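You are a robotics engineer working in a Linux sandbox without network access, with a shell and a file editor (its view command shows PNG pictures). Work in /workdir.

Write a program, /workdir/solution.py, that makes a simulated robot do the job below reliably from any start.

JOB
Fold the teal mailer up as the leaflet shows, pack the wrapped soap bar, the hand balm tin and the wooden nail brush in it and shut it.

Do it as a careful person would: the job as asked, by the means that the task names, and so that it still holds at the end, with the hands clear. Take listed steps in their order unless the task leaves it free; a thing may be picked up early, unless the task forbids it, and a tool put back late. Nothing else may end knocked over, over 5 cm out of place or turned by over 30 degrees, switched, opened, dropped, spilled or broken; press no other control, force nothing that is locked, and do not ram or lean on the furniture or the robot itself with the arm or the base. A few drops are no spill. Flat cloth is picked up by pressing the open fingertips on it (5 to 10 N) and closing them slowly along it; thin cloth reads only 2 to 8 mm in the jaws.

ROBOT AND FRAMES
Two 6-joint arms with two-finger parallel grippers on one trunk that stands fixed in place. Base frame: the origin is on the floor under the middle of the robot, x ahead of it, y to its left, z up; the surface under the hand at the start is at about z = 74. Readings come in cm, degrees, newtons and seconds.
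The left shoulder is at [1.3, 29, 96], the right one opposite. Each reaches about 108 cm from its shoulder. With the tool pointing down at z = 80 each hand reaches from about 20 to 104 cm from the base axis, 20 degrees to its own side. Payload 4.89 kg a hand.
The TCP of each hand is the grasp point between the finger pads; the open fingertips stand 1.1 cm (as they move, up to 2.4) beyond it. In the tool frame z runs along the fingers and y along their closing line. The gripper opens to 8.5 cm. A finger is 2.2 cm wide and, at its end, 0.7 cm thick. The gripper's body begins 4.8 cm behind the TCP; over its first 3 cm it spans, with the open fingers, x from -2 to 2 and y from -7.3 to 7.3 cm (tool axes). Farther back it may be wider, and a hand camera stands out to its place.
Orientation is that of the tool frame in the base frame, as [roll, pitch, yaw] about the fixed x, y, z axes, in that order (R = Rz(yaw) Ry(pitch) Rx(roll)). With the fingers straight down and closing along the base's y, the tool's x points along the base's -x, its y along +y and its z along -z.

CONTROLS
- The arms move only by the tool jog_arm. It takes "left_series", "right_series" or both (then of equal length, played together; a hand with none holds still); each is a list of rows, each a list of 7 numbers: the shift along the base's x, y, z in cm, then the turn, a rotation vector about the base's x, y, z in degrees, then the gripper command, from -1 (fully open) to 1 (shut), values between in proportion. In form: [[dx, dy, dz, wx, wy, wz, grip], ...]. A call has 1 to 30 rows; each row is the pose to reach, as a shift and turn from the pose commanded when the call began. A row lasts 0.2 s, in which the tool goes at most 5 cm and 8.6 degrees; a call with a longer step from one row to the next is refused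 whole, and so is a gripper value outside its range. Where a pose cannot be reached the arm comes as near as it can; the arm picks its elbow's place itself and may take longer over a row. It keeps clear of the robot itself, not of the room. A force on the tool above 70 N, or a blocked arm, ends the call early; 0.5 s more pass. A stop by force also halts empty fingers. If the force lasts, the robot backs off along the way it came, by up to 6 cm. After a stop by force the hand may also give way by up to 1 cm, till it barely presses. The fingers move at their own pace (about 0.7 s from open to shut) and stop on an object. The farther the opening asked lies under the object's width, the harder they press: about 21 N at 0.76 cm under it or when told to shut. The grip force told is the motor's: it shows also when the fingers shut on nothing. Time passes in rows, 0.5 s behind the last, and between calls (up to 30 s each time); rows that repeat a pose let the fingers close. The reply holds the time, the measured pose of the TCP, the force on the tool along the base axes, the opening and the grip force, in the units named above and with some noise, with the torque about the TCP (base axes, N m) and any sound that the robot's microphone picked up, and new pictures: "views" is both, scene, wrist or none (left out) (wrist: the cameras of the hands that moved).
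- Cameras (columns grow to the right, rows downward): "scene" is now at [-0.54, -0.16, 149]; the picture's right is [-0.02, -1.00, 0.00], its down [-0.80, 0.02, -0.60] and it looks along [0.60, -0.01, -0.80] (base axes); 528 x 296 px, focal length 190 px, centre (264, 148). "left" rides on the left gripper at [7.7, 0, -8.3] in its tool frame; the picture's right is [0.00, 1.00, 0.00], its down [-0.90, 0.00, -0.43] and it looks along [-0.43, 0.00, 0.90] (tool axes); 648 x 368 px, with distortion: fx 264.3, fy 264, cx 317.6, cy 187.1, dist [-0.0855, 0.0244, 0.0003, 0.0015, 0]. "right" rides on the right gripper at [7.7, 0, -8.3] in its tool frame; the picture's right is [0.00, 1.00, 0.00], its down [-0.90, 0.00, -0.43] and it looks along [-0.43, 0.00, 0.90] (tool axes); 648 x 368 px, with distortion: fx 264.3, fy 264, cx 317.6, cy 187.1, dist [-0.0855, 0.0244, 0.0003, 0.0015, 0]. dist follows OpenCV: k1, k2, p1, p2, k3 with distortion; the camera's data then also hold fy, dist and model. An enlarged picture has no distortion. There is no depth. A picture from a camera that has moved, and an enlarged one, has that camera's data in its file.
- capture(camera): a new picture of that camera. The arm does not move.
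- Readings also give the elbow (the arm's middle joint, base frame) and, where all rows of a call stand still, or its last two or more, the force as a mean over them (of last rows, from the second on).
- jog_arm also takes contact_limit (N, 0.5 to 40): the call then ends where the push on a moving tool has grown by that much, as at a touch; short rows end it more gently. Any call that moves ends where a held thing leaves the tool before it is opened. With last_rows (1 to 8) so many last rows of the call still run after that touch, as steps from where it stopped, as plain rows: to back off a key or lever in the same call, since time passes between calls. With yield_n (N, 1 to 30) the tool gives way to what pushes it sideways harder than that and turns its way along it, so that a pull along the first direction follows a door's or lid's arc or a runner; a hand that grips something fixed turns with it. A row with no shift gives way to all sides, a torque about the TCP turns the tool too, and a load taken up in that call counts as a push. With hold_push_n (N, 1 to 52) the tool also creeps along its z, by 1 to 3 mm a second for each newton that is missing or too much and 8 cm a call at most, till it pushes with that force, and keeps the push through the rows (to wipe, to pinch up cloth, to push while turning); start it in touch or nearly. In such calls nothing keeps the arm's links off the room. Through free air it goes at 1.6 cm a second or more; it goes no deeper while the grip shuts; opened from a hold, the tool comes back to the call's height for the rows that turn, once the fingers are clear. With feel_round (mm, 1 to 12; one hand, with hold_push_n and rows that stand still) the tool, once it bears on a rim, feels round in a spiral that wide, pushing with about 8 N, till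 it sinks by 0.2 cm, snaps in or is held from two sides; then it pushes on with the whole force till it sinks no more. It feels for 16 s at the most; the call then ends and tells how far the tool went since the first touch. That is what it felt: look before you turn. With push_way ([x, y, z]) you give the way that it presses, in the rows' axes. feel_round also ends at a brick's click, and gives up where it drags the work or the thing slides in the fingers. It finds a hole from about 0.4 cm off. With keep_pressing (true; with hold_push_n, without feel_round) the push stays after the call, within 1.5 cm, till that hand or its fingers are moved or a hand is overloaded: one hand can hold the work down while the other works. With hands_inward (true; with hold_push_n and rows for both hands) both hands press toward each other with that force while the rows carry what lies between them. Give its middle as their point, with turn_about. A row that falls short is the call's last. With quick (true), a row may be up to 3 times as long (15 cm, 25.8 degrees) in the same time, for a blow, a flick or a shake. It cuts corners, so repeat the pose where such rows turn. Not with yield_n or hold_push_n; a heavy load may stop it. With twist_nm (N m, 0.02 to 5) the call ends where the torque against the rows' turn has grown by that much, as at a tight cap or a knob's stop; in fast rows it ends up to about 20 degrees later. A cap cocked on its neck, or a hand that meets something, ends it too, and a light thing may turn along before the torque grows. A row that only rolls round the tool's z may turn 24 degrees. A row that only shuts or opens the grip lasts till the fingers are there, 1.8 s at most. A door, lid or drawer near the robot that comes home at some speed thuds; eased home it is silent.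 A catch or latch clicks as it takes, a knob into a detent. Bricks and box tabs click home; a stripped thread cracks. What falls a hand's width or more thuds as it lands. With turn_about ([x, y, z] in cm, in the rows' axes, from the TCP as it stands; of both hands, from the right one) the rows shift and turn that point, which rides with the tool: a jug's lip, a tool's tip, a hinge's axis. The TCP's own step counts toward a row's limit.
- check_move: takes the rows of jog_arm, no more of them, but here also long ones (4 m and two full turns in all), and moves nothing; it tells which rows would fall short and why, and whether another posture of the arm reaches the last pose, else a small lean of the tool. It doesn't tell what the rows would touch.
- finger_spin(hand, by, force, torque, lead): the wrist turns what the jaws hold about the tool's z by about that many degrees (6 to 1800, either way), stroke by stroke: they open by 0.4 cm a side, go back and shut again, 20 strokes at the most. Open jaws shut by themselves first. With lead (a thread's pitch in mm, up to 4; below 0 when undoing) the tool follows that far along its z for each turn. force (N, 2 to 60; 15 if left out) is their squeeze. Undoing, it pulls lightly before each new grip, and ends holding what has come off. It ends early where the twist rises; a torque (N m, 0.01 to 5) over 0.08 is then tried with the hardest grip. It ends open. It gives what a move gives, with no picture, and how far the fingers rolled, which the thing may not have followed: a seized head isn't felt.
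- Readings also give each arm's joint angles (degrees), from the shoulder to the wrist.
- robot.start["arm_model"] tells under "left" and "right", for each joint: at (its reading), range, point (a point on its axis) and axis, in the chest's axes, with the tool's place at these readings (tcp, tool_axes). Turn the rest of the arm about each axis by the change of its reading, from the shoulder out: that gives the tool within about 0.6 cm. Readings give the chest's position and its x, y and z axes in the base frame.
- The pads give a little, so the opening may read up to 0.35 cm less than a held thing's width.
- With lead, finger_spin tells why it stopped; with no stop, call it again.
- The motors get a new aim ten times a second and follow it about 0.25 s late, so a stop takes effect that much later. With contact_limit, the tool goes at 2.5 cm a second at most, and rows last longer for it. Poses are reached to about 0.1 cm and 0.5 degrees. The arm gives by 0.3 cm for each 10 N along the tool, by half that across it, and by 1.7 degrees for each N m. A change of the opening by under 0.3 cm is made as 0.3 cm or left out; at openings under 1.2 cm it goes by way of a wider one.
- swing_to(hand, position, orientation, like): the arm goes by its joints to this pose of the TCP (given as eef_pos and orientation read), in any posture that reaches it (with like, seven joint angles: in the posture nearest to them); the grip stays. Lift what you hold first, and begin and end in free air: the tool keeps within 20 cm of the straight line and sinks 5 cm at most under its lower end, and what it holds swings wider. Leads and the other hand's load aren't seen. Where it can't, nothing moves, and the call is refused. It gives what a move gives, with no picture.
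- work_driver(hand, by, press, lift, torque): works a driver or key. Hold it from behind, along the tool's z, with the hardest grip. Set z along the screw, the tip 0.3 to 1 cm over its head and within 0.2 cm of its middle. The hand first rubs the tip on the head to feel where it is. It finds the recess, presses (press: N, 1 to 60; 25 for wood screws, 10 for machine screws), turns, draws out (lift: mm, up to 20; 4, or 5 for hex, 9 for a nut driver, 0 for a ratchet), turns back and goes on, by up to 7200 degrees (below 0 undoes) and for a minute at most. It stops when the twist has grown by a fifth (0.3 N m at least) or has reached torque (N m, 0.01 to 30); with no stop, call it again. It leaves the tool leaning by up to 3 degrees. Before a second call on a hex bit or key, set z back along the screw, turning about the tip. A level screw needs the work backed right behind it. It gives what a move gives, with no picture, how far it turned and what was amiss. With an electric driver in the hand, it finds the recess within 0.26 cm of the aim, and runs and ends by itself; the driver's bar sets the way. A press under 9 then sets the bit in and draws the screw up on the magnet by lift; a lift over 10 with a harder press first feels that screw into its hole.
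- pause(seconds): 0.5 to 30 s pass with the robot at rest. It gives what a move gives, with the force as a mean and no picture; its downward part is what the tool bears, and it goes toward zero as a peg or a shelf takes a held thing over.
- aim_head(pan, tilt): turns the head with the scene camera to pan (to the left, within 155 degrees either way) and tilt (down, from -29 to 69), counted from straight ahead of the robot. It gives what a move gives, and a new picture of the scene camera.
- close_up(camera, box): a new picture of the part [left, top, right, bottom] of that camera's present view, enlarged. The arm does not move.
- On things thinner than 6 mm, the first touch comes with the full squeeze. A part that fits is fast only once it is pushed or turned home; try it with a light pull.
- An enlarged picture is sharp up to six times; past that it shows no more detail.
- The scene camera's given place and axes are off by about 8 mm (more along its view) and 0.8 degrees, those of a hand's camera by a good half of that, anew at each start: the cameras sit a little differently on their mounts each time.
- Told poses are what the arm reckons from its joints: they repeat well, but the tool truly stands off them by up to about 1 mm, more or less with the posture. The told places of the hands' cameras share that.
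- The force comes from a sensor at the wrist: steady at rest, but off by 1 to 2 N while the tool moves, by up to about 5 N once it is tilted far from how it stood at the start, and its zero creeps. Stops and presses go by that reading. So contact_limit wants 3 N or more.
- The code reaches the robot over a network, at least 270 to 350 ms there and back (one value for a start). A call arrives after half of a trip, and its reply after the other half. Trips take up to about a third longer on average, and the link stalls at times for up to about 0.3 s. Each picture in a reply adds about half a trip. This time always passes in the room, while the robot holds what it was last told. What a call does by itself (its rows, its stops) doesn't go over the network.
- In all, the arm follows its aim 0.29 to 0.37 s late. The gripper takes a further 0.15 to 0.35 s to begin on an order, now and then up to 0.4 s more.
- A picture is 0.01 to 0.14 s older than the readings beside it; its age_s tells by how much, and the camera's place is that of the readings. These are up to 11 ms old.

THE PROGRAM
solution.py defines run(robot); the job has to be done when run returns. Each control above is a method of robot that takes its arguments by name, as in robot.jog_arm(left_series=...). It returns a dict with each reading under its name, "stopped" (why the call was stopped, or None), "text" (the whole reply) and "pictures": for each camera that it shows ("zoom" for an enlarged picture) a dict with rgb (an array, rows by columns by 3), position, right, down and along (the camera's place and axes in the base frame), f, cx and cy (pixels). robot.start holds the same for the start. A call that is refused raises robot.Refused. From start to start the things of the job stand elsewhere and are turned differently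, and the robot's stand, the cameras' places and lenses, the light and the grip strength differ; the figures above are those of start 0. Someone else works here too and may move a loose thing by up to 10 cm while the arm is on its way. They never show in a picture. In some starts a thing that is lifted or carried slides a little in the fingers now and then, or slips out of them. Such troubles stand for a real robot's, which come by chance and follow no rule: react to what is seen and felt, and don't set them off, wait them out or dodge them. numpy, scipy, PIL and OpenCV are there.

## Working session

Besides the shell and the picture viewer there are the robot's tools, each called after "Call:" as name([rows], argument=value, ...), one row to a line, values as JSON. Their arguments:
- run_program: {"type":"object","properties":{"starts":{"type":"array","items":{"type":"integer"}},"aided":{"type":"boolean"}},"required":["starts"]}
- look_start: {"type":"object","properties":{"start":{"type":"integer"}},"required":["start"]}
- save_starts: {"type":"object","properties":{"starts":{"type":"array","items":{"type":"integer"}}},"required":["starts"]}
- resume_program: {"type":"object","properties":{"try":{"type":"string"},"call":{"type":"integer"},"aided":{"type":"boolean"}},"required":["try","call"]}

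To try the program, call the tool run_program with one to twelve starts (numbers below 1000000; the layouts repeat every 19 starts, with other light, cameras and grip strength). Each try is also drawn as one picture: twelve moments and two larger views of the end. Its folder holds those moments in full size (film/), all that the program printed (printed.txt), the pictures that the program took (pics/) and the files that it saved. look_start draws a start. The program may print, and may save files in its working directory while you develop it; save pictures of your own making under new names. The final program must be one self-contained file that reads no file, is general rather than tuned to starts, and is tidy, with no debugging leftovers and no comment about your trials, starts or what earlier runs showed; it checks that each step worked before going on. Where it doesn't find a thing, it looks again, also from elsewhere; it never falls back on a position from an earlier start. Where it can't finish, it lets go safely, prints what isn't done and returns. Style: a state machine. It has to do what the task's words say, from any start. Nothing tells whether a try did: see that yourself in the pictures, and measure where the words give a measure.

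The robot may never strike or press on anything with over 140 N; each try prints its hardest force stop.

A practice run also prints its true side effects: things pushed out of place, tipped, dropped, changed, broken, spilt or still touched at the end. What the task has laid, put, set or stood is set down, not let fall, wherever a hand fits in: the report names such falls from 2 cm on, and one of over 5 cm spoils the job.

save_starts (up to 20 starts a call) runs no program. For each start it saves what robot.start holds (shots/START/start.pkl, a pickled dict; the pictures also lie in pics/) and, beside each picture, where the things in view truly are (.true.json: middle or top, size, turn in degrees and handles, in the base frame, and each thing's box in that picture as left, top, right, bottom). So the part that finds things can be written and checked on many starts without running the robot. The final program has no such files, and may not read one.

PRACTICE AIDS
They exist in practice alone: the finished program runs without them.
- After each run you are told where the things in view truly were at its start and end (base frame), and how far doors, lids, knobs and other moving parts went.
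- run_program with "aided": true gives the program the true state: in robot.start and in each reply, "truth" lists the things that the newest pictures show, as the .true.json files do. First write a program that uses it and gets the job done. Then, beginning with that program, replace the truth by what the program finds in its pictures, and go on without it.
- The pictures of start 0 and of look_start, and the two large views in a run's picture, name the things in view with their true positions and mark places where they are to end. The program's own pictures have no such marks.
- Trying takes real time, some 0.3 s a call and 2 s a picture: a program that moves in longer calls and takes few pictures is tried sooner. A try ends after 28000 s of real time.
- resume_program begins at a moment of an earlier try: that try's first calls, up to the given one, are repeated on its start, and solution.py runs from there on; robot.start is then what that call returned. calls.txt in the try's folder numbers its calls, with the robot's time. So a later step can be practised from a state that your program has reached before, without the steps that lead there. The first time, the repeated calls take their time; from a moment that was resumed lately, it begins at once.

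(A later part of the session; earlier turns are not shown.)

View /workdir/dev/ends.png

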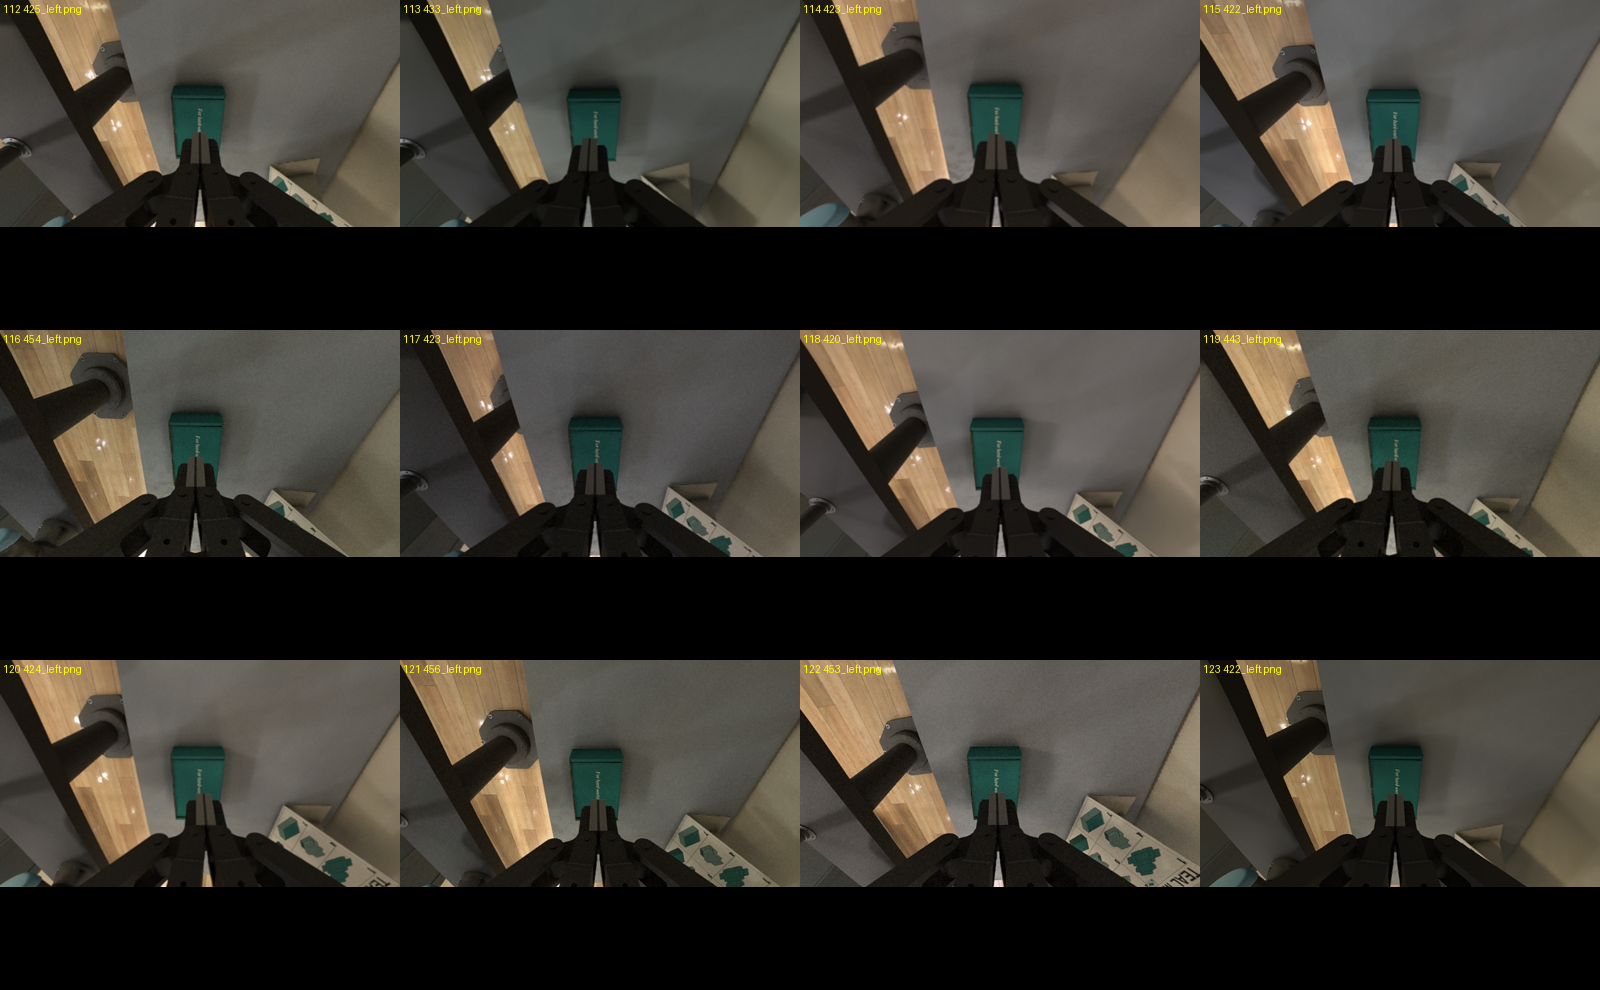

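```bash
cd /workdir && cat src/30_hands.py src/50_fold.py
```

```text
# ---------------------------------------------------------------- the hands

OPEN = 8.53
PAD_X, PAD_Y, FINGER_Y = 1.1, 0.65, 1.3
UPRIGHT = aim(-EZ, -EX)

# tip: middle between the fingertips; pace: cm a row on the way here; wait: rows to stay
Pose = namedtuple("Pose", "tip R width pace wait", defaults=(4.0, 0))


def reach(width):
    """How far the fingertips stand beyond the TCP at this opening."""
    return np.sqrt(5.75 ** 2 - (3.7 - (OPEN - width) / 2) ** 2) - 3.3


def moved(pose, shift=0.0, pace=4.0, wait=0, **changes):
    return pose._replace(tip=pose.tip + shift, pace=pace, wait=wait, **changes)


def touching(point, into, R, width, pace=4.0, wait=0, finger=None):
    """The pose in which the fingertips touch a plane at a point, coming along its normal."""
    span = PAD_X * np.sign(np.round(R[:, 0] @ into, 3)) * R[:, 0]
    if finger is None:
        finger = np.sign(np.round(R[:, 1] @ into, 3))
    return Pose(point - span - finger * (width / 2 + 0.4) * R[:, 1], R, width, pace, wait)


class Hands:
    """Moves both hands through poses that are given in a work frame."""

    def __init__(self, robot):
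        self.robot = robot
        self.reply = robot.start
        self.origin, self.axes = np.zeros(3), np.eye(3)
        self.goal = {}
        self.carrying = False
        self.clicks = 0
        self.width = {side: self.opening(side) for side in HAND}
        self.shoulder = {side: np.add(robot.start["arm_model"][HAND[side]]["point"][0], robot.start["chest position"])
                         for side in HAND}
        for side in HAND:
            self.resync(side)

    def call(self, name, **arguments):
        try:
            reply = getattr(self.robot, name)(**arguments)
        except self.robot.Refused as refusal:
            raise Setback(f"{name} was refused: {refusal}")
        if "left_eef_pos" in reply:
            self.reply = reply
        self.clicks += sum(line.count("click") for line in re.findall(r"heard:.*", reply["text"]))
        return reply

    def use_frame(self, origin, heading):
        self.origin, self.axes = np.asarray(origin, float), rot(EZ, heading)

    def _tool(self, side):
        turn = Rotation.from_euler("xyz", self.reply[HAND[side] + "_orientation"], degrees=True)
        return np.array(self.reply[HAND[side] + "_eef_pos"]), turn.as_matrix()

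    def _in_frame(self, tcp, R, width):
        return Pose(self.axes.T @ (tcp + R[:, 2] * reach(width) - self.origin), self.axes.T @ R, width)

    def _in_base(self, pose):
        R = self.axes @ pose.R
        return self.origin + self.axes @ pose.tip - R[:, 2] * reach(pose.width), R

    def resync(self, side):
        self.goal[side] = self._tool(side)

    def opening(self, side):
        return float(np.clip(self.reply[HAND[side] + "_width"], 0, OPEN))

    def pose(self, side):
        """The pose that the hand was last told."""
        return self._in_frame(*self.goal[side], self.width[side])

    def measured(self, side):
        return self._in_frame(*self._tool(side), self.opening(side))

    def in_room(self, side):
        """The measured pose in the base frame."""
        tcp, R = self._tool(side)
        return Pose(tcp + R[:, 2] * reach(self.opening(side)), R, self.opening(side))

    def force(self, side):
        name = HAND[side]
        return self.axes.T @ np.array(self.reply.get(name + "_mean force", self.reply[name + "_contact_force"]))

    def crowding(self, side, pose):
        """The shift that a pose needs so that the wrist keeps clear of the arm's own shoulder."""
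        tcp, R = self._in_base(pose)
        apart = (tcp - 25 * R[:, 2] - self.shoulder[side]) * (1, 1, 0)
        return max(0, 29.3 - np.linalg.norm(apart)) * unit(apart) @ self.axes

    def _steps(self, side, path):
        steps, last = [], self.pose(side)
        for pose in path:
            turn = Rotation.from_matrix(pose.R @ last.R.T).as_rotvec()
            way = max(np.linalg.norm(pose.tip - last.tip) / pose.pace, np.degrees(np.linalg.norm(turn)) / 8.0,
                      np.linalg.norm(self._in_base(pose)[0] - self._in_base(last)[0]) / 4.5)
            count = max(1, int(np.ceil(way - 1e-6)))
            for share in np.arange(1, count + 1) / count:
                steps.append(Pose(last.tip + share * (pose.tip - last.tip),
                                  Rotation.from_rotvec(share * turn).as_matrix() @ last.R,
                                  last.width + share * (pose.width - last.width)))
            steps += steps[-1:] * pose.wait
            last = pose
        return [moved(step, self.crowding(side, step)) for step in steps]

    def _rows(self, side, steps):
        tcp0, R0 = self.goal[side]
        rows = []
        for pose in steps:
            tcp, R = self._in_base(pose)
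            turn = Rotation.from_matrix(R @ R0.T).as_rotvec(degrees=True)
            rows.append([*map(float, tcp - tcp0), *map(float, turn), float(np.clip(1 - 2 * pose.width / OPEN, -1, 1))])
        return rows

    def move(self, paths, **options):
        """Plays a list of poses for each given hand.  Tells whether a touch ended the move."""
        steps = {side: self._steps(side, path) for side, path in paths.items()}
        count = max(map(len, steps.values()))
        steps = {side: path + path[-1:] * (count - len(path)) for side, path in steps.items()}
        first = 0
        while first < count:
            part = {side: path[first:first + 30] for side, path in steps.items()}
            series = {HAND[side] + "_series": self._rows(side, path) for side, path in part.items()}
            reply = self.call("jog_arm", **series, **options)
            stopped = reply["stopped"]
            row = re.search(r"row (\d+)", stopped or "")
            played = int(row.group(1)) if row else 30
            for side, path in part.items():
                last = path[:played][-1]
                self.goal[side], self.width[side] = self._in_base(last), last.width
            if stopped or "out of reach" in reply["text"]:
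                for side in HAND:
                    self.resync(side)
                if stopped and "left the tool" in stopped and not self.carrying:
                    played = max(played - 1, 1)
                elif stopped and "contact_limit" in options:
                    return True
                else:
                    raise Setback(f"a move ended early: {stopped or 'out of reach'}")
            first += played
        return False

    def settle(self, paths):
        """Moves hands to poses in free air and lets them come to rest there."""
        self.move({side: [*path[:-1], path[-1]._replace(wait=1)] for side, path in paths.items()})
        for side in paths:
            self.resync(side)

    def feel(self, side, way, limit=3.0, pace=0.25):
        """Goes along a way till the hand touches something.  Tells whether it did."""
        return self.move({side: [moved(self.pose(side), way, pace)]}, contact_limit=limit)

    def press(self, side, newtons, way=-EZ, rows=5, then=()):
        """Presses along a way, also through some further poses, and keeps the push after the call."""
        self.move({side: [moved(self.pose(side), wait=rows), *then]}, hold_push_n=newtons, keep_pressing=True,
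                  push_way=[float(v) for v in self.axes @ way])
        self.resync(side)

    def lift(self, side, height=2.5):
        """Ends a press."""
        self.resync(side)
        self.move({side: [moved(self.pose(side), height * EZ, 1.0, 1)]})
        self.resync(side)


# ---------------------------------------------------------------- folding

OVERFOLD = 138.0
DWELL = 3.5


def leaning(side, degrees):
    """A hand that leans out to its own side, its camera uppermost, its fingers spread along X."""
    return lean(side * EY, degrees) @ aim(-EZ, -side * EY)


def standby(side):
    return Pose(vec(-6, side * 27, 20), UPRIGHT, 0.0)


def lookout(side):
    """From here a hand's camera sees the whole mailer."""
    return Pose(vec(0, side * 19, 33), lean(side * EY, 6) @ aim(-EZ, side * EY), 0.0)


def on_card(side, x, y, outward, backward=0.0):
    """The pose in which shut fingers stand on flat card."""
    return touching(vec(x, y, CARD), -EZ, lean(EX, backward) @ leaning(side, outward), 0.0)


def on_base(side, y=2.8):
    """Where a hand holds the base down between the walls, its camera out of the other hand's way."""
    return touching(vec(-0.3, side * y, CARD), -EZ, lean(side * EY, 15) @ aim(-EZ, side * EY), 0.0)


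def on_rim(side, x):
    """Where a hand holds the finished tray down by the outer top edge of a side wall, clear of the lid."""
    return Pose(vec(x, side * 11.45, 6.55), lean(side * EY, 30) @ aim(-EZ, side * EY), 0.0)


def pushing(panel, x, y, angles, R, width, pace=2.0):
    """The pose that pushes on a point of a panel's outer face."""
    return touching(*outside_of(panel, x, y, angles), R, width, pace)


class Grab:
    """Where and how a hand meets the edge of a flap that lies on the table or barely above it.

    edge: the point for the first fingertip; along: the way from it to the second one;
    rise: how far the first one lifts the edge; drift: how the edge shifts while it is raised.
    """

    def __init__(self, edge, inward, along, upright, width, rise, drift, tilt, newtons):
        self.raised = edge[2] > 2.3
        self.edge, self.inward, self.along, self.upright = edge * (1, 1, 0), inward, along, upright
        self.width, self.rise, self.drift, self.tilt, self.newtons = width, rise, drift, tilt, newtons
        self.tilted = lean(-inward, tilt) @ upright
        span = width + PAD_Y
        face, towards = np.sign(upright[:, 0] @ inward), np.sign(upright[:, 1] @ along)
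        self.yaw = np.degrees(0.4 / span) * np.sign(np.cross(EZ, along) @ inward)
        self.roll = np.degrees(np.arcsin((rise - 0.1) / span))
        self.first = vec(face * PAD_X, -towards * span / 2, 0)
        self.second = vec(face * PAD_X, towards * span / 2, 0.1 - rise)
        self.hover = self.pose(self.edge - 1.1 * inward + 0.7 * EZ, self.first, -1)

    def pose(self, point, on_finger, yaw, roll=0.0, tilt=0.0, pace=0.6):
        """The pose with a point of a finger at a place; yaw, roll and tilt are shares of the full angles."""
        R = (lean(-self.inward, tilt * self.tilt) @ rot(np.cross(EZ, self.along), roll * self.roll)
             @ rot(EZ, yaw * self.yaw) @ self.upright)
        return Pose(point - R @ on_finger, R, self.width, pace)


class Folder:
    """The two-handed moves that fold the mailer.  All poses are in the box frame.

    Each move is given the hinge angles as last seen; it starts and ends with both hands at standby.
    """

    def __init__(self, hands):
        self.hands = hands
        self.holder = None

    def withdraw(self, paths):
        """Takes both hands to standby, by way of any given poses."""
        self.hands.move({side: [*paths.get(side, ()), standby(side)] for side in HAND})

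    def hold_down(self, side, spot, newtons, other=()):
        """Presses on a spot, while the other hand goes through some poses, and checks that it bears on the card."""
        hands = self.hands
        paths = {side: [moved(spot, -11 * spot.R[:, 2]), moved(spot, -2 * spot.R[:, 2], 3.0), moved(spot, 0.3 * EZ, 1.0, 1)],
                 -side: other}
        hands.move({hand: path for hand, path in paths.items() if path})
        self.holder = side
        hands.press(side, newtons, rows=7)
        height = hands.measured(side).tip[2] - spot.tip[2]
        if not -1.2 < height < 0.6 or hands.force(side)[2] < 0.5 * newtons:
            raise Setback(f"the holding hand presses with {hands.force(side)[2]:.0f} N at {height:.1f} cm")

    def let_go(self, side):
        """Ends a press.  Returns the pose from which the hand can go anywhere."""
        self.hands.lift(side)
        self.holder = None
        pose = self.hands.pose(side)
        return moved(pose, -9 * pose.R[:, 2])

    def overfold(self, side, arc):
        """Pushes a flap well past where it is to stay, and gives the crease time to set."""
        self.hands.move({side: arc})
        self.hands.call("pause", seconds=DWELL)

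    def get_under(self, side, grab, holding, newtons, beneath):
        """Holds the mailer down with the other hand and gets the fingertips under a flap.

        Under a raised flap they go straight to the pose beneath it.  Else the first fingertip is set against
        the cut edge and lifts it a little by friction as the hand rolls; the second one, still on the table,
        then takes the edge on its face.
        """
        hands = self.hands

        def now():
            pose = hands.measured(side)
            return pose.tip + pose.R @ grab.first

        first = moved(beneath, -8 * grab.inward, 2.0) if grab.raised else grab.hover
        self.hold_down(-side, holding, newtons, [moved(first, 11 * EZ), moved(first, 2.5 * EZ, 3.0), moved(first, 0, 1.0, 1)])
        if grab.raised:
            hands.move({side: [beneath]})
            return
        if not hands.feel(side, -1.6 * EZ) or now()[2] > 0.9:
            raise Setback("the table was not felt beside the flap")
        hands.move({side: [grab.pose(grab.edge - 0.35 * grab.inward + (now()[2] + 0.04) * EZ, grab.first, -1, pace=0.3)]})
        hands.press(side, grab.newtons, grab.inward, 8)
        start = now()
        if abs((start - grab.edge) @ grab.inward) > 1.2:
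            raise Setback("the flap's edge was not felt")
        start += 0.12 * grab.inward
        roll = [grab.pose(start + k * grab.rise * EZ, grab.first, -1, k, pace=0.5) for k in (0, 0.33, 0.66, 1)]
        level = grab.pose(start + grab.rise * EZ, grab.first, 0, 1)
        taken = level.tip + level.R @ grab.second + 0.05 * grab.inward
        tilting = [grab.pose(taken + k * 1.7 * EZ + k * (0.4 + 0.6 * k) * grab.drift * grab.inward, grab.second, 1, 1, k)
                   for k in (0, 0.5, 1)]
        last = grab.pose(taken + 1.9 * EZ + (grab.drift + 0.9) * grab.inward, grab.second, 0, 0, 1)
        hands.move({side: roll + [level] + tilting + [last]})

    def front_wall(self, angles):
        grab = Grab(outside_of("front", -FRONT_X, -3.6, angles)[0], EX, EY, UPRIGHT, 6.6, 1.1, 0.6, 38, 10)

        def on_wall(angle):
            shut = np.interp(angle, (45, 110), (0, 1))
            return pushing("front", -11.7, 2.4 * shut, {"front": angle}, grab.tilted, grab.width * (1 - shut))

        first = max(angles["front"] - 14, 20) if grab.raised else 45
        self.get_under(LEFT, grab, on_card(RIGHT, 3.0, -1, 20, 14), 36, on_wall(first))
        self.overfold(LEFT, [on_wall(a) for a in np.linspace(first, 135, 8)] + [moved(on_wall(a), pace=0.4) for a in (146, 157)])
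        back = [on_wall(a)._replace(width=0.0) for a in (144, 128, 112, 96, 80, 64)]
        self.hands.move({LEFT: back + [moved(back[-1], vec(-3, 0, 8))]})
        self.withdraw({RIGHT: [self.let_go(RIGHT)]})

    def raise_lid(self, angles):
        """Reaches under the left wing up to its crease and lifts the lid and the back wall off the table."""
< truncated lines 327-337 >
... grab, on_card(RIGHT, -0.4, -3, 35), 42, rise[0])
        self.hands.move({LEFT: rise})
        away = moved(on_crease(22), 9 * EY)
        self.hands.move({LEFT: [on_crease(a) for a in (68, 56, 44, 32, 22)] + [away]})
        self.withdraw({LEFT: [moved(away, vec(-4, 4, 10))], RIGHT: [self.let_go(RIGHT)]})

    def back_wall(self, angles):
        """Swings the raised lid over the base, then creases the back wall by pressing on the wall itself."""
        def behind(angle):
            x = np.interp(angle, (42, 90, 105, 115, 125), (21, 19, 17.5, 15, 12.1))
            R = lean(EX, np.interp(angle, (35, 70), (3, 15))) @ leaning(LEFT, np.interp(angle, (75, 90), (45, 35)))
            return pushing("lid" if x > LID_X else "back", x, np.interp(angle, (22, 105), (9, 7)),
                           {**angles, "back": angle}, R, 0.0, 3.0 if angle < 110 else 1.5)

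        first = max(angles["back"] - 22, 10)
        outside = moved(behind(first), vec(0, 11, 1.8))
        self.hold_down(RIGHT, on_card(RIGHT, 0, -20.5, 40), 30, [moved(outside, vec(-6, 4, 8)), outside])
        arc = [behind(a) for a in (first, *np.linspace(first + 10, 105, 5), 115, 125, 135)]
        self.overfold(LEFT, arc + [moved(behind(a), pace=0.4) for a in (146, 159)])
        away = moved(behind(62), vec(0, 12, 1))
        self.hands.move({LEFT: [behind(a) for a in (140, 125, 115, 105, 90, 75, 62)] + [away]})
        self.withdraw({LEFT: [moved(away, vec(-7, 4, 3))], RIGHT: [self.let_go(RIGHT)]})

    def straighten_wing(self, side, angles):
        """Takes a bent wing loosely between the fingers and turns it back, out of the side wall's way."""
        hands = self.hands
        wing = "wing", side

        def fork(angle, width, out=0.0, pace=1.0, wait=0):
            R, t = fold_frames({**angles, wing: angle})[wing]
            middle = R @ vec(21.0, side * (LID_Y + 2.0 + out), CARD / 2) + t
            return Pose(middle, R @ rot(EY, 90) @ leaning(side, 55), width, pace, wait)

        bent = angles[wing]
        outside = fork(bent, 5.0, 7.0, 4.0)
        self.hold_down(-side, on_base(-side, 4.0), 24, [moved(outside, vec(-6, side * 4, 4)), outside])
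        hands.move({side: [fork(bent, 5.0, pace=2.0), fork(bent, 0.6, wait=4)]})
        self.overfold(side, [fork(a, 0.6) for a in np.linspace(bent, -20, 6)])
        hands.move({side: [fork(-4, 0.6), fork(-4, 4.0, wait=3), fork(-4, 4.0, 8.0, 2.5)]})
        self.withdraw({-side: [self.let_go(-side)]})

    def ears(self, side, angles):
        """Turns one side's ears in.  They are pushed low down, where the push does not unfold their walls."""
        hands = self.hands

        def on_ear(ear, x, tilts, spins, angle, y=15.0):
            tilt, spin = (np.interp(angle, (10, 110, 157), values) for values in (tilts, spins))
            R = lean(-EX, tilt) @ lean(side * EY, 47) @ rot(EZ, side * spin) @ UPRIGHT
            return pushing(ear, x, side * y, {**angles, ear: angle}, R, 0.0)

        def beside(pose):
            return pose._replace(tip=vec(pose.tip[0], side * 21.5, 4), pace=3.0)

        arcs = []
        for ear, *how in (("front ear", side), -8.6, (14, 0, -14), (0, 0, 0)), (("back ear", side), 8.6, (-6, 4, 21), (0, 0, 25)):
            first = min(angles[ear], 0) - 22
            if angles[ear] < 70:
                arcs.append([on_ear(ear, *how, first, 19.0), *(on_ear(ear, *how, a) for a in np.linspace(first, 157, 10))])
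        start = beside(arcs[0][0])
        self.hold_down(-side, on_base(-side, 4.0), 30, [moved(start, 9 * EZ), start])
        for arc in arcs:
            self.overfold(side, [beside(arc[0]), *arc])
            hands.move({side: [*arc[-2:-6:-1], beside(arc[-5])]})
        self.withdraw({side: [moved(hands.pose(side), vec(-3, side * 2, 8))], -side: [self.let_go(-side)]})

    def side_wall(self, side, angles):
        """Raises an outer side wall, with the panels beyond it, so that it stays half up."""
        outer, top, inner = ((name, side) for name in ("outer", "top", "inner"))
        grab = Grab(outside_of(inner, -3.6, side * 24.4, angles)[0], -side * EY, EX, leaning(side, 0), 6.6, 1.2, 0.45, 48, 7)

        def beneath(angle):
            point, _ = outside_of(inner, -1.5, side * 22.6, {outer: angle})
            return Pose(point - PAD_X * grab.tilted[:, 0], grab.tilted, 2.0, 1.2)

        first = np.clip(angles[outer] - 8, 9.5, 30) if grab.raised else 16
        self.get_under(side, grab, on_base(-side), 34, beneath(first))
        upper = [pushing(inner, -1.5, side * 22.6, {outer: a}, grab.tilted, 2.0) for a in (55, 70, 85)]
        last = pushing(inner, -1.5, side * 19.5, {outer: 94, top: 10, inner: 6}, grab.tilted, 2.0)
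        self.overfold(side, [beneath(a) for a in np.linspace(first, 42, 4)] + upper + [last])
        self.hands.move({side: upper[::-1] + [beneath(42), moved(beneath(42), vec(0, side * 6, 1))]})
        self.withdraw({side: [moved(beneath(42), vec(0, side * 8, 8))], -side: [self.let_go(-side)]})

    def square_walls(self, side, angles):
        """Draws the front and back wall upright by bearing on the corners of one side's ears and closing the fingers."""
        hands = self.hands
        y = np.mean([outside_of((ear, side), x, side * 14.0, angles)[0][1] for ear, x in (("front ear", -12), ("back ear", 12))])
        spot = Pose(vec(0, y, 6.9), aim(-EZ, side * EY), 8.4)
        hands.move({side: [moved(spot, vec(-4, side * 4, 10)), moved(spot, 3 * EZ, 2.5), moved(spot, 0.4 * EZ, 1.0, 1)]})
        hands.press(side, 8, rows=7)
        on = hands.pose(side)
        hands.press(side, 8, rows=0, then=[moved(on, -0.2 * k * EZ, wait=1, width=8.4 - 1.1 * k) for k in (1, 2, 3)])
        self.withdraw({side: [moved(self.let_go(side), vec(-3, 0, -4))]})

    def roll_side(self, side, angles):
        """Rolls the inner wall over the ears and pinches it against the outer wall, its tabs at their slots.

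        The fingertip first slides towards the wall's free edge, so that the narrow top strip takes the fold.
        """
        hands = self.hands
        hinges = [(name, side) for name in ("outer", "top", "inner")]

        def posture(tilt):
            R = lean(side * EY, tilt) @ lean(-EX, 10) @ UPRIGHT
            return R, R[:, 1] * np.sign(R[1, 1]) * side

        def rolling(state, down, tilt, width=None, pace=0.7, wait=1):
            """One fingertip so far down the inner wall; with no width, the other one on the outer wall."""
            R, across = posture(tilt)
            point, _ = outside_of(hinges[2], -0.5, side * (INNER_Y + down), dict(zip(hinges, state)))
            if width is None:
                width = (BASE_Y + 0.15 - abs(point[1])) / abs(across[1])
            return Pose(point + across * width / 2, R, width, pace, wait)

        def astride(outer):
            R, across = posture(48)
            point, _ = outside_of(hinges[0], -0.5, side * (BASE_Y + 3.8), {hinges[0]: outer})
            return Pose(point - across * 4.15, R, 8.3, 0.7)

        first = np.clip(angles["outer", side] - 11, 30, 42)
        if angles["top", side] + angles["inner", side] < 45:
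            states = (first, 0, 0), (52, 0, 0), (65, 0, 0), (80, 0, 0), (90, 5, 5)
            entry = [rolling(state, 1.2, 48, 4.5, 1.5, 0) for state in states]
            entry += [rolling((90, 25, 8), 1.4, 48, 4.0), rolling((90, 48, 12), 1.7, 48, 3.5)]
        else:
            entry = [astride(outer) for outer in (35, 50, 70, 90)]
        beside = moved(entry[0], vec(0, side * 7, 2))
        self.hold_down(-side, on_base(-side), 24, [moved(beside, 8 * EZ), beside])
        hands.move({side: entry + [rolling((90, 68, 18), 2.2, 46), rolling((90, 78, 26), 3.2, 36),
                                   rolling((90, 84, 36), 4.2, 22, wait=4)]})
        pinch = rolling((90, 72, 106), 5.3, 0, 1.15, 0.25, 2)
        hands.move({side: [rolling((90, 88, 48), 5.0, 10), rolling((90, 90, 60), 5.5, 2), rolling((90, 90, 70), 5.7, 0, wait=3),
                           rolling((90, 84, 84), 5.5, 0, pace=0.4, wait=3), pinch]})
        for rise in np.linspace(0, 1.5, 6):
            hands.move({side: [moved(pinch, rise * EZ, 0.2, 4, width=0.3)]})
            if hands.opening(side) < 1.2:
                break
        else:
            raise Setback("the inner wall does not come up to the outer one")
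        hands.move({side: [moved(pinch, rise * EZ, wait=4), moved(pinch, -0.6 * EZ, 0.2, 3)]})
        hands.move({side: [moved(pinch, 0.0, 0.3, 3, width=6.0), moved(pinch, 9 * EZ, 2.0, width=6.0)]})
        self.withdraw({side: [moved(pinch, 14 * EZ, width=6.0)], -side: [self.let_go(-side)]})

    def press_home(self, side, newtons, _angles):
        """Presses on a rolled side wall to drive its tabs into their slots."""
        strip = Pose(vec(0, side * 10.5, 7.05), lean(-EX, 10) @ UPRIGHT, 0.0)
        self.hands.move({side: [moved(strip, 7 * EZ), moved(strip, 0.6 * EZ, 1.5)]})
        self.hands.press(side, newtons, rows=12)
        self.withdraw({side: [self.let_go(side)]})

    def wing(self, side, angles):
        """Turns a wing of the lid in with the front finger and creases it sharply against the lid with both."""
        hands = self.hands
        wing = "wing", side

        def turning(angle, width, pace=1.5):
            R = rot(EZ, -side * 12) @ leaning(side, 52)
            point, _ = outside_of(wing, 19.6, side * (LID_Y + 4.3), {**angles, wing: angle})
            return Pose(point + R[:, 1] * np.sign(R[0, 1]) * width / 2 - 0.8 * R[:, 0], R, width, pace)

        arc = [turning(a, 5.6) for a in (-25, *np.linspace(10, 125, 7))]
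        outside = moved(arc[0], vec(0, side * 7, 2))
        spot = touching(vec(-2, -side * 3.0, CARD), -EZ, lean(-side * EY, 10) @ UPRIGHT, 0.0)
        self.hold_down(-side, spot, 24, [moved(outside, vec(-8, side * 3, 4)), outside])
        near = turning(138, 3.3, 0.5)
        self.overfold(side, arc + [near, moved(near, vec(0.3, 0, 0), width=1.6, wait=4)])
        hands.move({side: [moved(near, wait=3), *arc[:-5:-1], moved(arc[-4], side * 7 * EY)]})
        self.withdraw({-side: [self.let_go(-side)]})

    def kink_tuck(self, side, angles):
        """Takes the upright tuck flap loosely between the fingers and turns it forward about its crease."""
        hands = self.hands

        def fork(angle, width, out=0.0, pace=1.5, wait=0):
            R, t = fold_frames({**angles, "tuck": angle})["tuck"]
            fingers = rot(EZ, side * 15) @ -EX
            tool = aim(fingers, -side * EY)
            return Pose(R @ (vec(TUCK_X + 1.8, side * 3.0, CARD / 2) - out * fingers) + t, R @ tool, width, pace, wait)

        above = fork(0, 6.0, 7.0, 4.0)
        self.hold_down(-side, on_rim(-side, -2.5), 30, [moved(above, vec(-8, side * 5, 0)), above])
        hands.move({side: [fork(0, 6.0), fork(0, 0.6, wait=4)]})
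        self.overfold(side, [fork(a, 0.6) for a in np.linspace(12, 70, 6)])
        hands.move({side: [fork(52, 0.6), fork(38, 0.6), fork(38, 3.0, wait=3), fork(38, 3.0, 8.0, 2.5)]})
        self.withdraw({side: [moved(hands.pose(side), vec(-5, side * 10, 0))], -side: [self.let_go(-side)]})

    def fold_tuck(self, side, angles):
        """Leads the edge of the kinked tuck flap down round its crease, so that the lid stays upright."""
        hands = self.hands

        def on_edge(angle):
            R = lean(-EX, np.interp(angle, (60, OVERFOLD), (12, 42))) @ UPRIGHT
            return Pose(outside_of("tuck", TUCK_END, side * 3.0, {**angles, "tuck": angle})[0] + 0.1 * R[:, 0], R, 0.0, 1.0)

        above = moved(on_edge(angles["tuck"]), 1.5 * EZ, 2.0)
        self.hold_down(-side, on_rim(-side, -2.5), 30, [moved(above, vec(-6, side * 6, 3)), above])
        self.overfold(side, [on_edge(a) for a in np.linspace(angles["tuck"], OVERFOLD - 8, 10)])
        back = [on_edge(a) for a in (115, 100, 85, 70)]
        hands.move({side: back + [moved(back[-1], vec(-3, 0, 3))]})
        self.withdraw({side: [moved(hands.pose(side), vec(-3, side * 10, 0))], -side: [self.let_go(-side)]})

    def shut_lid(self, side, angles):
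        """Holds the corner between lid and tuck flap with two fingertips and swings the flap in behind the front wall."""
        hands = self.hands

        def astride(lid, tuck, slack=0.0, pace=1.0):
            state = {**angles, "lid": max(lid, angles["lid"]), "tuck": tuck}
            front, _ = outside_of("tuck", TUCK_X + 3.2, side * 2.0, state)
            behind, into = outside_of("lid", TUCK_X, side * 2.0, state)
            R = lean(-EX, max(0, angles["back"] + state["lid"] + tuck / 2 - 180)) @ leaning(side, 0)
            across = R[:, 1] * np.sign(R[0, 1])
            width = (behind - front) @ into / (across @ into) + slack
            return Pose(front + across * width / 2, R, width, pace)

        def on_lid(lid, tilt, width):
            point, _ = outside_of("lid", TUCK_X - 3.2, side * 2.0, {**angles, "lid": lid})
            R = lean(-EX, tilt) @ leaning(side, 0)
            return Pose(point - R[:, 1] * np.sign(R[0, 1]) * width / 2, R, width, 0.5)

        start = astride(-90, angles["tuck"] - 8, 1.5)
        above = moved(start, 4 * EZ)
        self.hold_down(-side, on_rim(-side, -3.5), 30, [moved(above, vec(-4, side * 8, 1)), above])
        hands.move({side: [start, astride(-90, 95, 1.5), astride(10, 104, 1.0)]})
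        closing = [astride(20, 110, 0.5), astride(32, 114, 0.1), astride(42, 116), astride(52, 117), astride(60, 117),
                   astride(67, 115, pace=0.5), astride(74, 108, pace=0.5),
                   on_lid(76, 26, 4.8), on_lid(81, 12, 5.4), on_lid(86, 0, 5.4)]
        if hands.move({side: closing}, contact_limit=18):
            raise Setback("the lid met an obstacle")
        hands.move({side: [on_lid(179 - angles["back"], 0, 5.4)]})
        hands.press(side, 10, rows=12)
        down = hands.measured(side).tip[2] < 7.0
        self.withdraw({side: [self.let_go(side)], -side: [self.let_go(-side)]})
        if not down:
            raise Setback("the lid does not go down to the rim")

    def back_off(self):
        """Frees both hands from wherever they are, the holding one last."""
        hands = self.hands
        for side in sorted(HAND, key=lambda side: side == self.holder):
            hands.resync(side)
            pose = hands.pose(side)
            if pose.tip[2] < 24:
                width = min(OPEN, pose.width + 4) if pose.width > 0.25 else 0.0
                hands.settle({side: [moved(pose, -0.6 * pose.R[:, 2], wait=3, width=width),
                                     moved(pose, -9 * pose.R[:, 2] + 2 * EZ, 1.2, width=width)]})
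        self.holder = None

    def regroup(self):
        """Takes freed hands to standby, round the lid if they are behind it."""
        poses = {side: self.hands.pose(side) for side in HAND}
        self.withdraw({side: [pose._replace(tip=vec(pose.tip[0], side * 27, pose.tip[2] + 3))]
                       for side, pose in poses.items() if pose.tip[0] > BASE_X})
```

```bash
cd /workdir && grep -n -i -B6 -A4 "refus" runs/079_start113/calls.txt | cut -c1-260; echo ......; head -c 1500 runs/079_start122/calls.txt; echo; grep -n -i "stop" runs/079_start122/calls.txt | cut -c1-260
```

```text
......
1 2.0 s jog_arm
2 3.5 s aim_head
3 3.9 s close_up
4 8.7 s jog_arm
5 12.1 s jog_arm
6 14.4 s jog_arm
7 17.3 s jog_arm
8 17.6 s capture
9 18.1 s capture
10 21.8 s jog_arm
11 22.1 s capture
12 22.6 s capture
13 23.1 s close_up
14 27.2 s jog_arm
15 28.5 s aim_head
16 28.9 s close_up
17 34.3 s jog_arm
18 41.2 s jog_arm
19 48.2 s jog_arm
20 51.5 s jog_arm
21 53.5 s jog_arm
22 57.0 s jog_arm
23 58.3 s aim_head
24 58.8 s close_up
25 63.9 s jog_arm
26 69.8 s jog_arm
27 71.8 s jog_arm
28 75.1 s jog_arm
29 76.4 s aim_head
30 76.9 s close_up
31 80.2 s jog_arm
32 80.5 s capture
33 81.0 s capture
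34 84.7 s jog_arm
35 85.0 s capture
36 85.5 s capture
37 85.9 s close_up
38 87.8 s jog_arm
39 88.1 s capture
40 88.6 s capture
41 89.0 s close_up
42 93.1 s jog_arm
43 97.6 s jog_arm
44 100.2 s jog_arm
45 102.1 s jog_arm
46 103.6 s jog_arm
47 106.4 s jog_arm
48 110.3 s jog_arm
49 113.9 s jog_arm
50 115.9 s jog_arm
51 117.3 s jog_arm
52 121.6 s pause
53 123.1 s jog_arm
54 125.4 s jog_arm
55 127.2 s jog_arm
56 131.1 s jog_arm
57 134.6 s jog_arm
58 134.9 s capture
59 135.4 s capture
60 135.9 s close_up
61 140.5 s jog_arm
62 145.0 s jog_arm
63 147.6 s jog_arm
64 149.5 s jog_arm
65 151.9 s jog_arm
66 154.7 s jog_arm
67 158.6 s jog_arm
68 163.9 s jog_arm
69 168.5 s jog_arm
70 170.2 s jog_arm
71 175.0 s jog_arm
72 178.6 s jog_arm
73 178.9 s capture
74 179.4 s capture
75 179.8 s close_up
76 184.5 s jog_arm
77 189.4 s jog_arm
78 192.0 s jog_arm
79 195.2 s jog_arm
80 200.4 s jog_arm
81 204.9 s jog_arm
82 206
Run 050: wings (79,78), kink (38), fold_tuck (127->~73) all WORK; checkpoint 050_start12 call 204 = tuck done. shut_lid jammed at lid=24 (19..47 N, box dragged) - wing on rim? investigate.
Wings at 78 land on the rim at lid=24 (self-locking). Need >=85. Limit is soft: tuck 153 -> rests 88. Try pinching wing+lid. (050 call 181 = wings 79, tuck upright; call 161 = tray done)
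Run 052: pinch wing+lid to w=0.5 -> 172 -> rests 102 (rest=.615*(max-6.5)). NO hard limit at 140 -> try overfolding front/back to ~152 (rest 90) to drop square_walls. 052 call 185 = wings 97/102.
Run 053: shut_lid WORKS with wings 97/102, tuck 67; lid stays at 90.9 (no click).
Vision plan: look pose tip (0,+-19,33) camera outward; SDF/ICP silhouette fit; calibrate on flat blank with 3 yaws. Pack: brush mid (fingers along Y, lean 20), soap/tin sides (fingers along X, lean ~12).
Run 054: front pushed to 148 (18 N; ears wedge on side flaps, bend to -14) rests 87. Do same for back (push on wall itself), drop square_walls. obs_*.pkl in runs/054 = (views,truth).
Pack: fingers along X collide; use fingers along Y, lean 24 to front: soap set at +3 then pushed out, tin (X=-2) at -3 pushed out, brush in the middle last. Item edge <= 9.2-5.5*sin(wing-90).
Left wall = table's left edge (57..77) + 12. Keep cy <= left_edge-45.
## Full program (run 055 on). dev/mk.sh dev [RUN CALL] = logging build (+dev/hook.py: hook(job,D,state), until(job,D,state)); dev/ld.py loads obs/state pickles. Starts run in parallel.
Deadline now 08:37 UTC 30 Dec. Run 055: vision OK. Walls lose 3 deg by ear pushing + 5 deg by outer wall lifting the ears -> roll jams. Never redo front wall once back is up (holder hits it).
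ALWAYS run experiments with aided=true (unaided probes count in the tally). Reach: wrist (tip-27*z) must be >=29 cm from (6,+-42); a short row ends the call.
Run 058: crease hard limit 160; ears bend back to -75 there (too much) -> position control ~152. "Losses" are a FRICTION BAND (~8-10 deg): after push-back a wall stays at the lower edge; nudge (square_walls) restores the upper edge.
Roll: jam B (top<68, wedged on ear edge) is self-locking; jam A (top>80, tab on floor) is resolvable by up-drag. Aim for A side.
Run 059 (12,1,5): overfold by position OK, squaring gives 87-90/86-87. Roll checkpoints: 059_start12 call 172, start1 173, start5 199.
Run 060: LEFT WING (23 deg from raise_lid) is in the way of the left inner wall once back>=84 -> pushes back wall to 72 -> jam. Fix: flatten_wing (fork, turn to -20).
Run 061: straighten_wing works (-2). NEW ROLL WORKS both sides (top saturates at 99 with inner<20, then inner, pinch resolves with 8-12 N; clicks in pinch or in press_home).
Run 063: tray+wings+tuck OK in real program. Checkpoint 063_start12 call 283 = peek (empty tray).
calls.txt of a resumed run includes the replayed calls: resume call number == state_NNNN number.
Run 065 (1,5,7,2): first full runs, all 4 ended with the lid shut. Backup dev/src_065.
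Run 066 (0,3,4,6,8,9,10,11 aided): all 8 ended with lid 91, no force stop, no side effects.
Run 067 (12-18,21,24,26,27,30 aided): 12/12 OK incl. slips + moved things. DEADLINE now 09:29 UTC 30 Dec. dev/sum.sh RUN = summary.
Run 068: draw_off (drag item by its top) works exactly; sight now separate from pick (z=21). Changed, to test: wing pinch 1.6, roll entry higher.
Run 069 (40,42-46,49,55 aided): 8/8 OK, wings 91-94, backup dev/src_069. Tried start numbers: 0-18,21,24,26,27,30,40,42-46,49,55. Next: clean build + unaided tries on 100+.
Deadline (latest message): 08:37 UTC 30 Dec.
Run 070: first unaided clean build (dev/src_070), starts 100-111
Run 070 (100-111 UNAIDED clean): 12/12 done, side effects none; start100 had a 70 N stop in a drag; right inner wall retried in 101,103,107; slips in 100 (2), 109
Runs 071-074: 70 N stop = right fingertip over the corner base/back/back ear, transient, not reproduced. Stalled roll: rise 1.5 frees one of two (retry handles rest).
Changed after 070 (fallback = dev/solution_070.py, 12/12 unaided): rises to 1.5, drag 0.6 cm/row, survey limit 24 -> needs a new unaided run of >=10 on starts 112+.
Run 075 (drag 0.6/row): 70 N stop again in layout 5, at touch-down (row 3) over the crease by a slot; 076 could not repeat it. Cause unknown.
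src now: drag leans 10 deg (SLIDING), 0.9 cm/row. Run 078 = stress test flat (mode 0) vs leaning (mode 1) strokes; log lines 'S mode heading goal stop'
```

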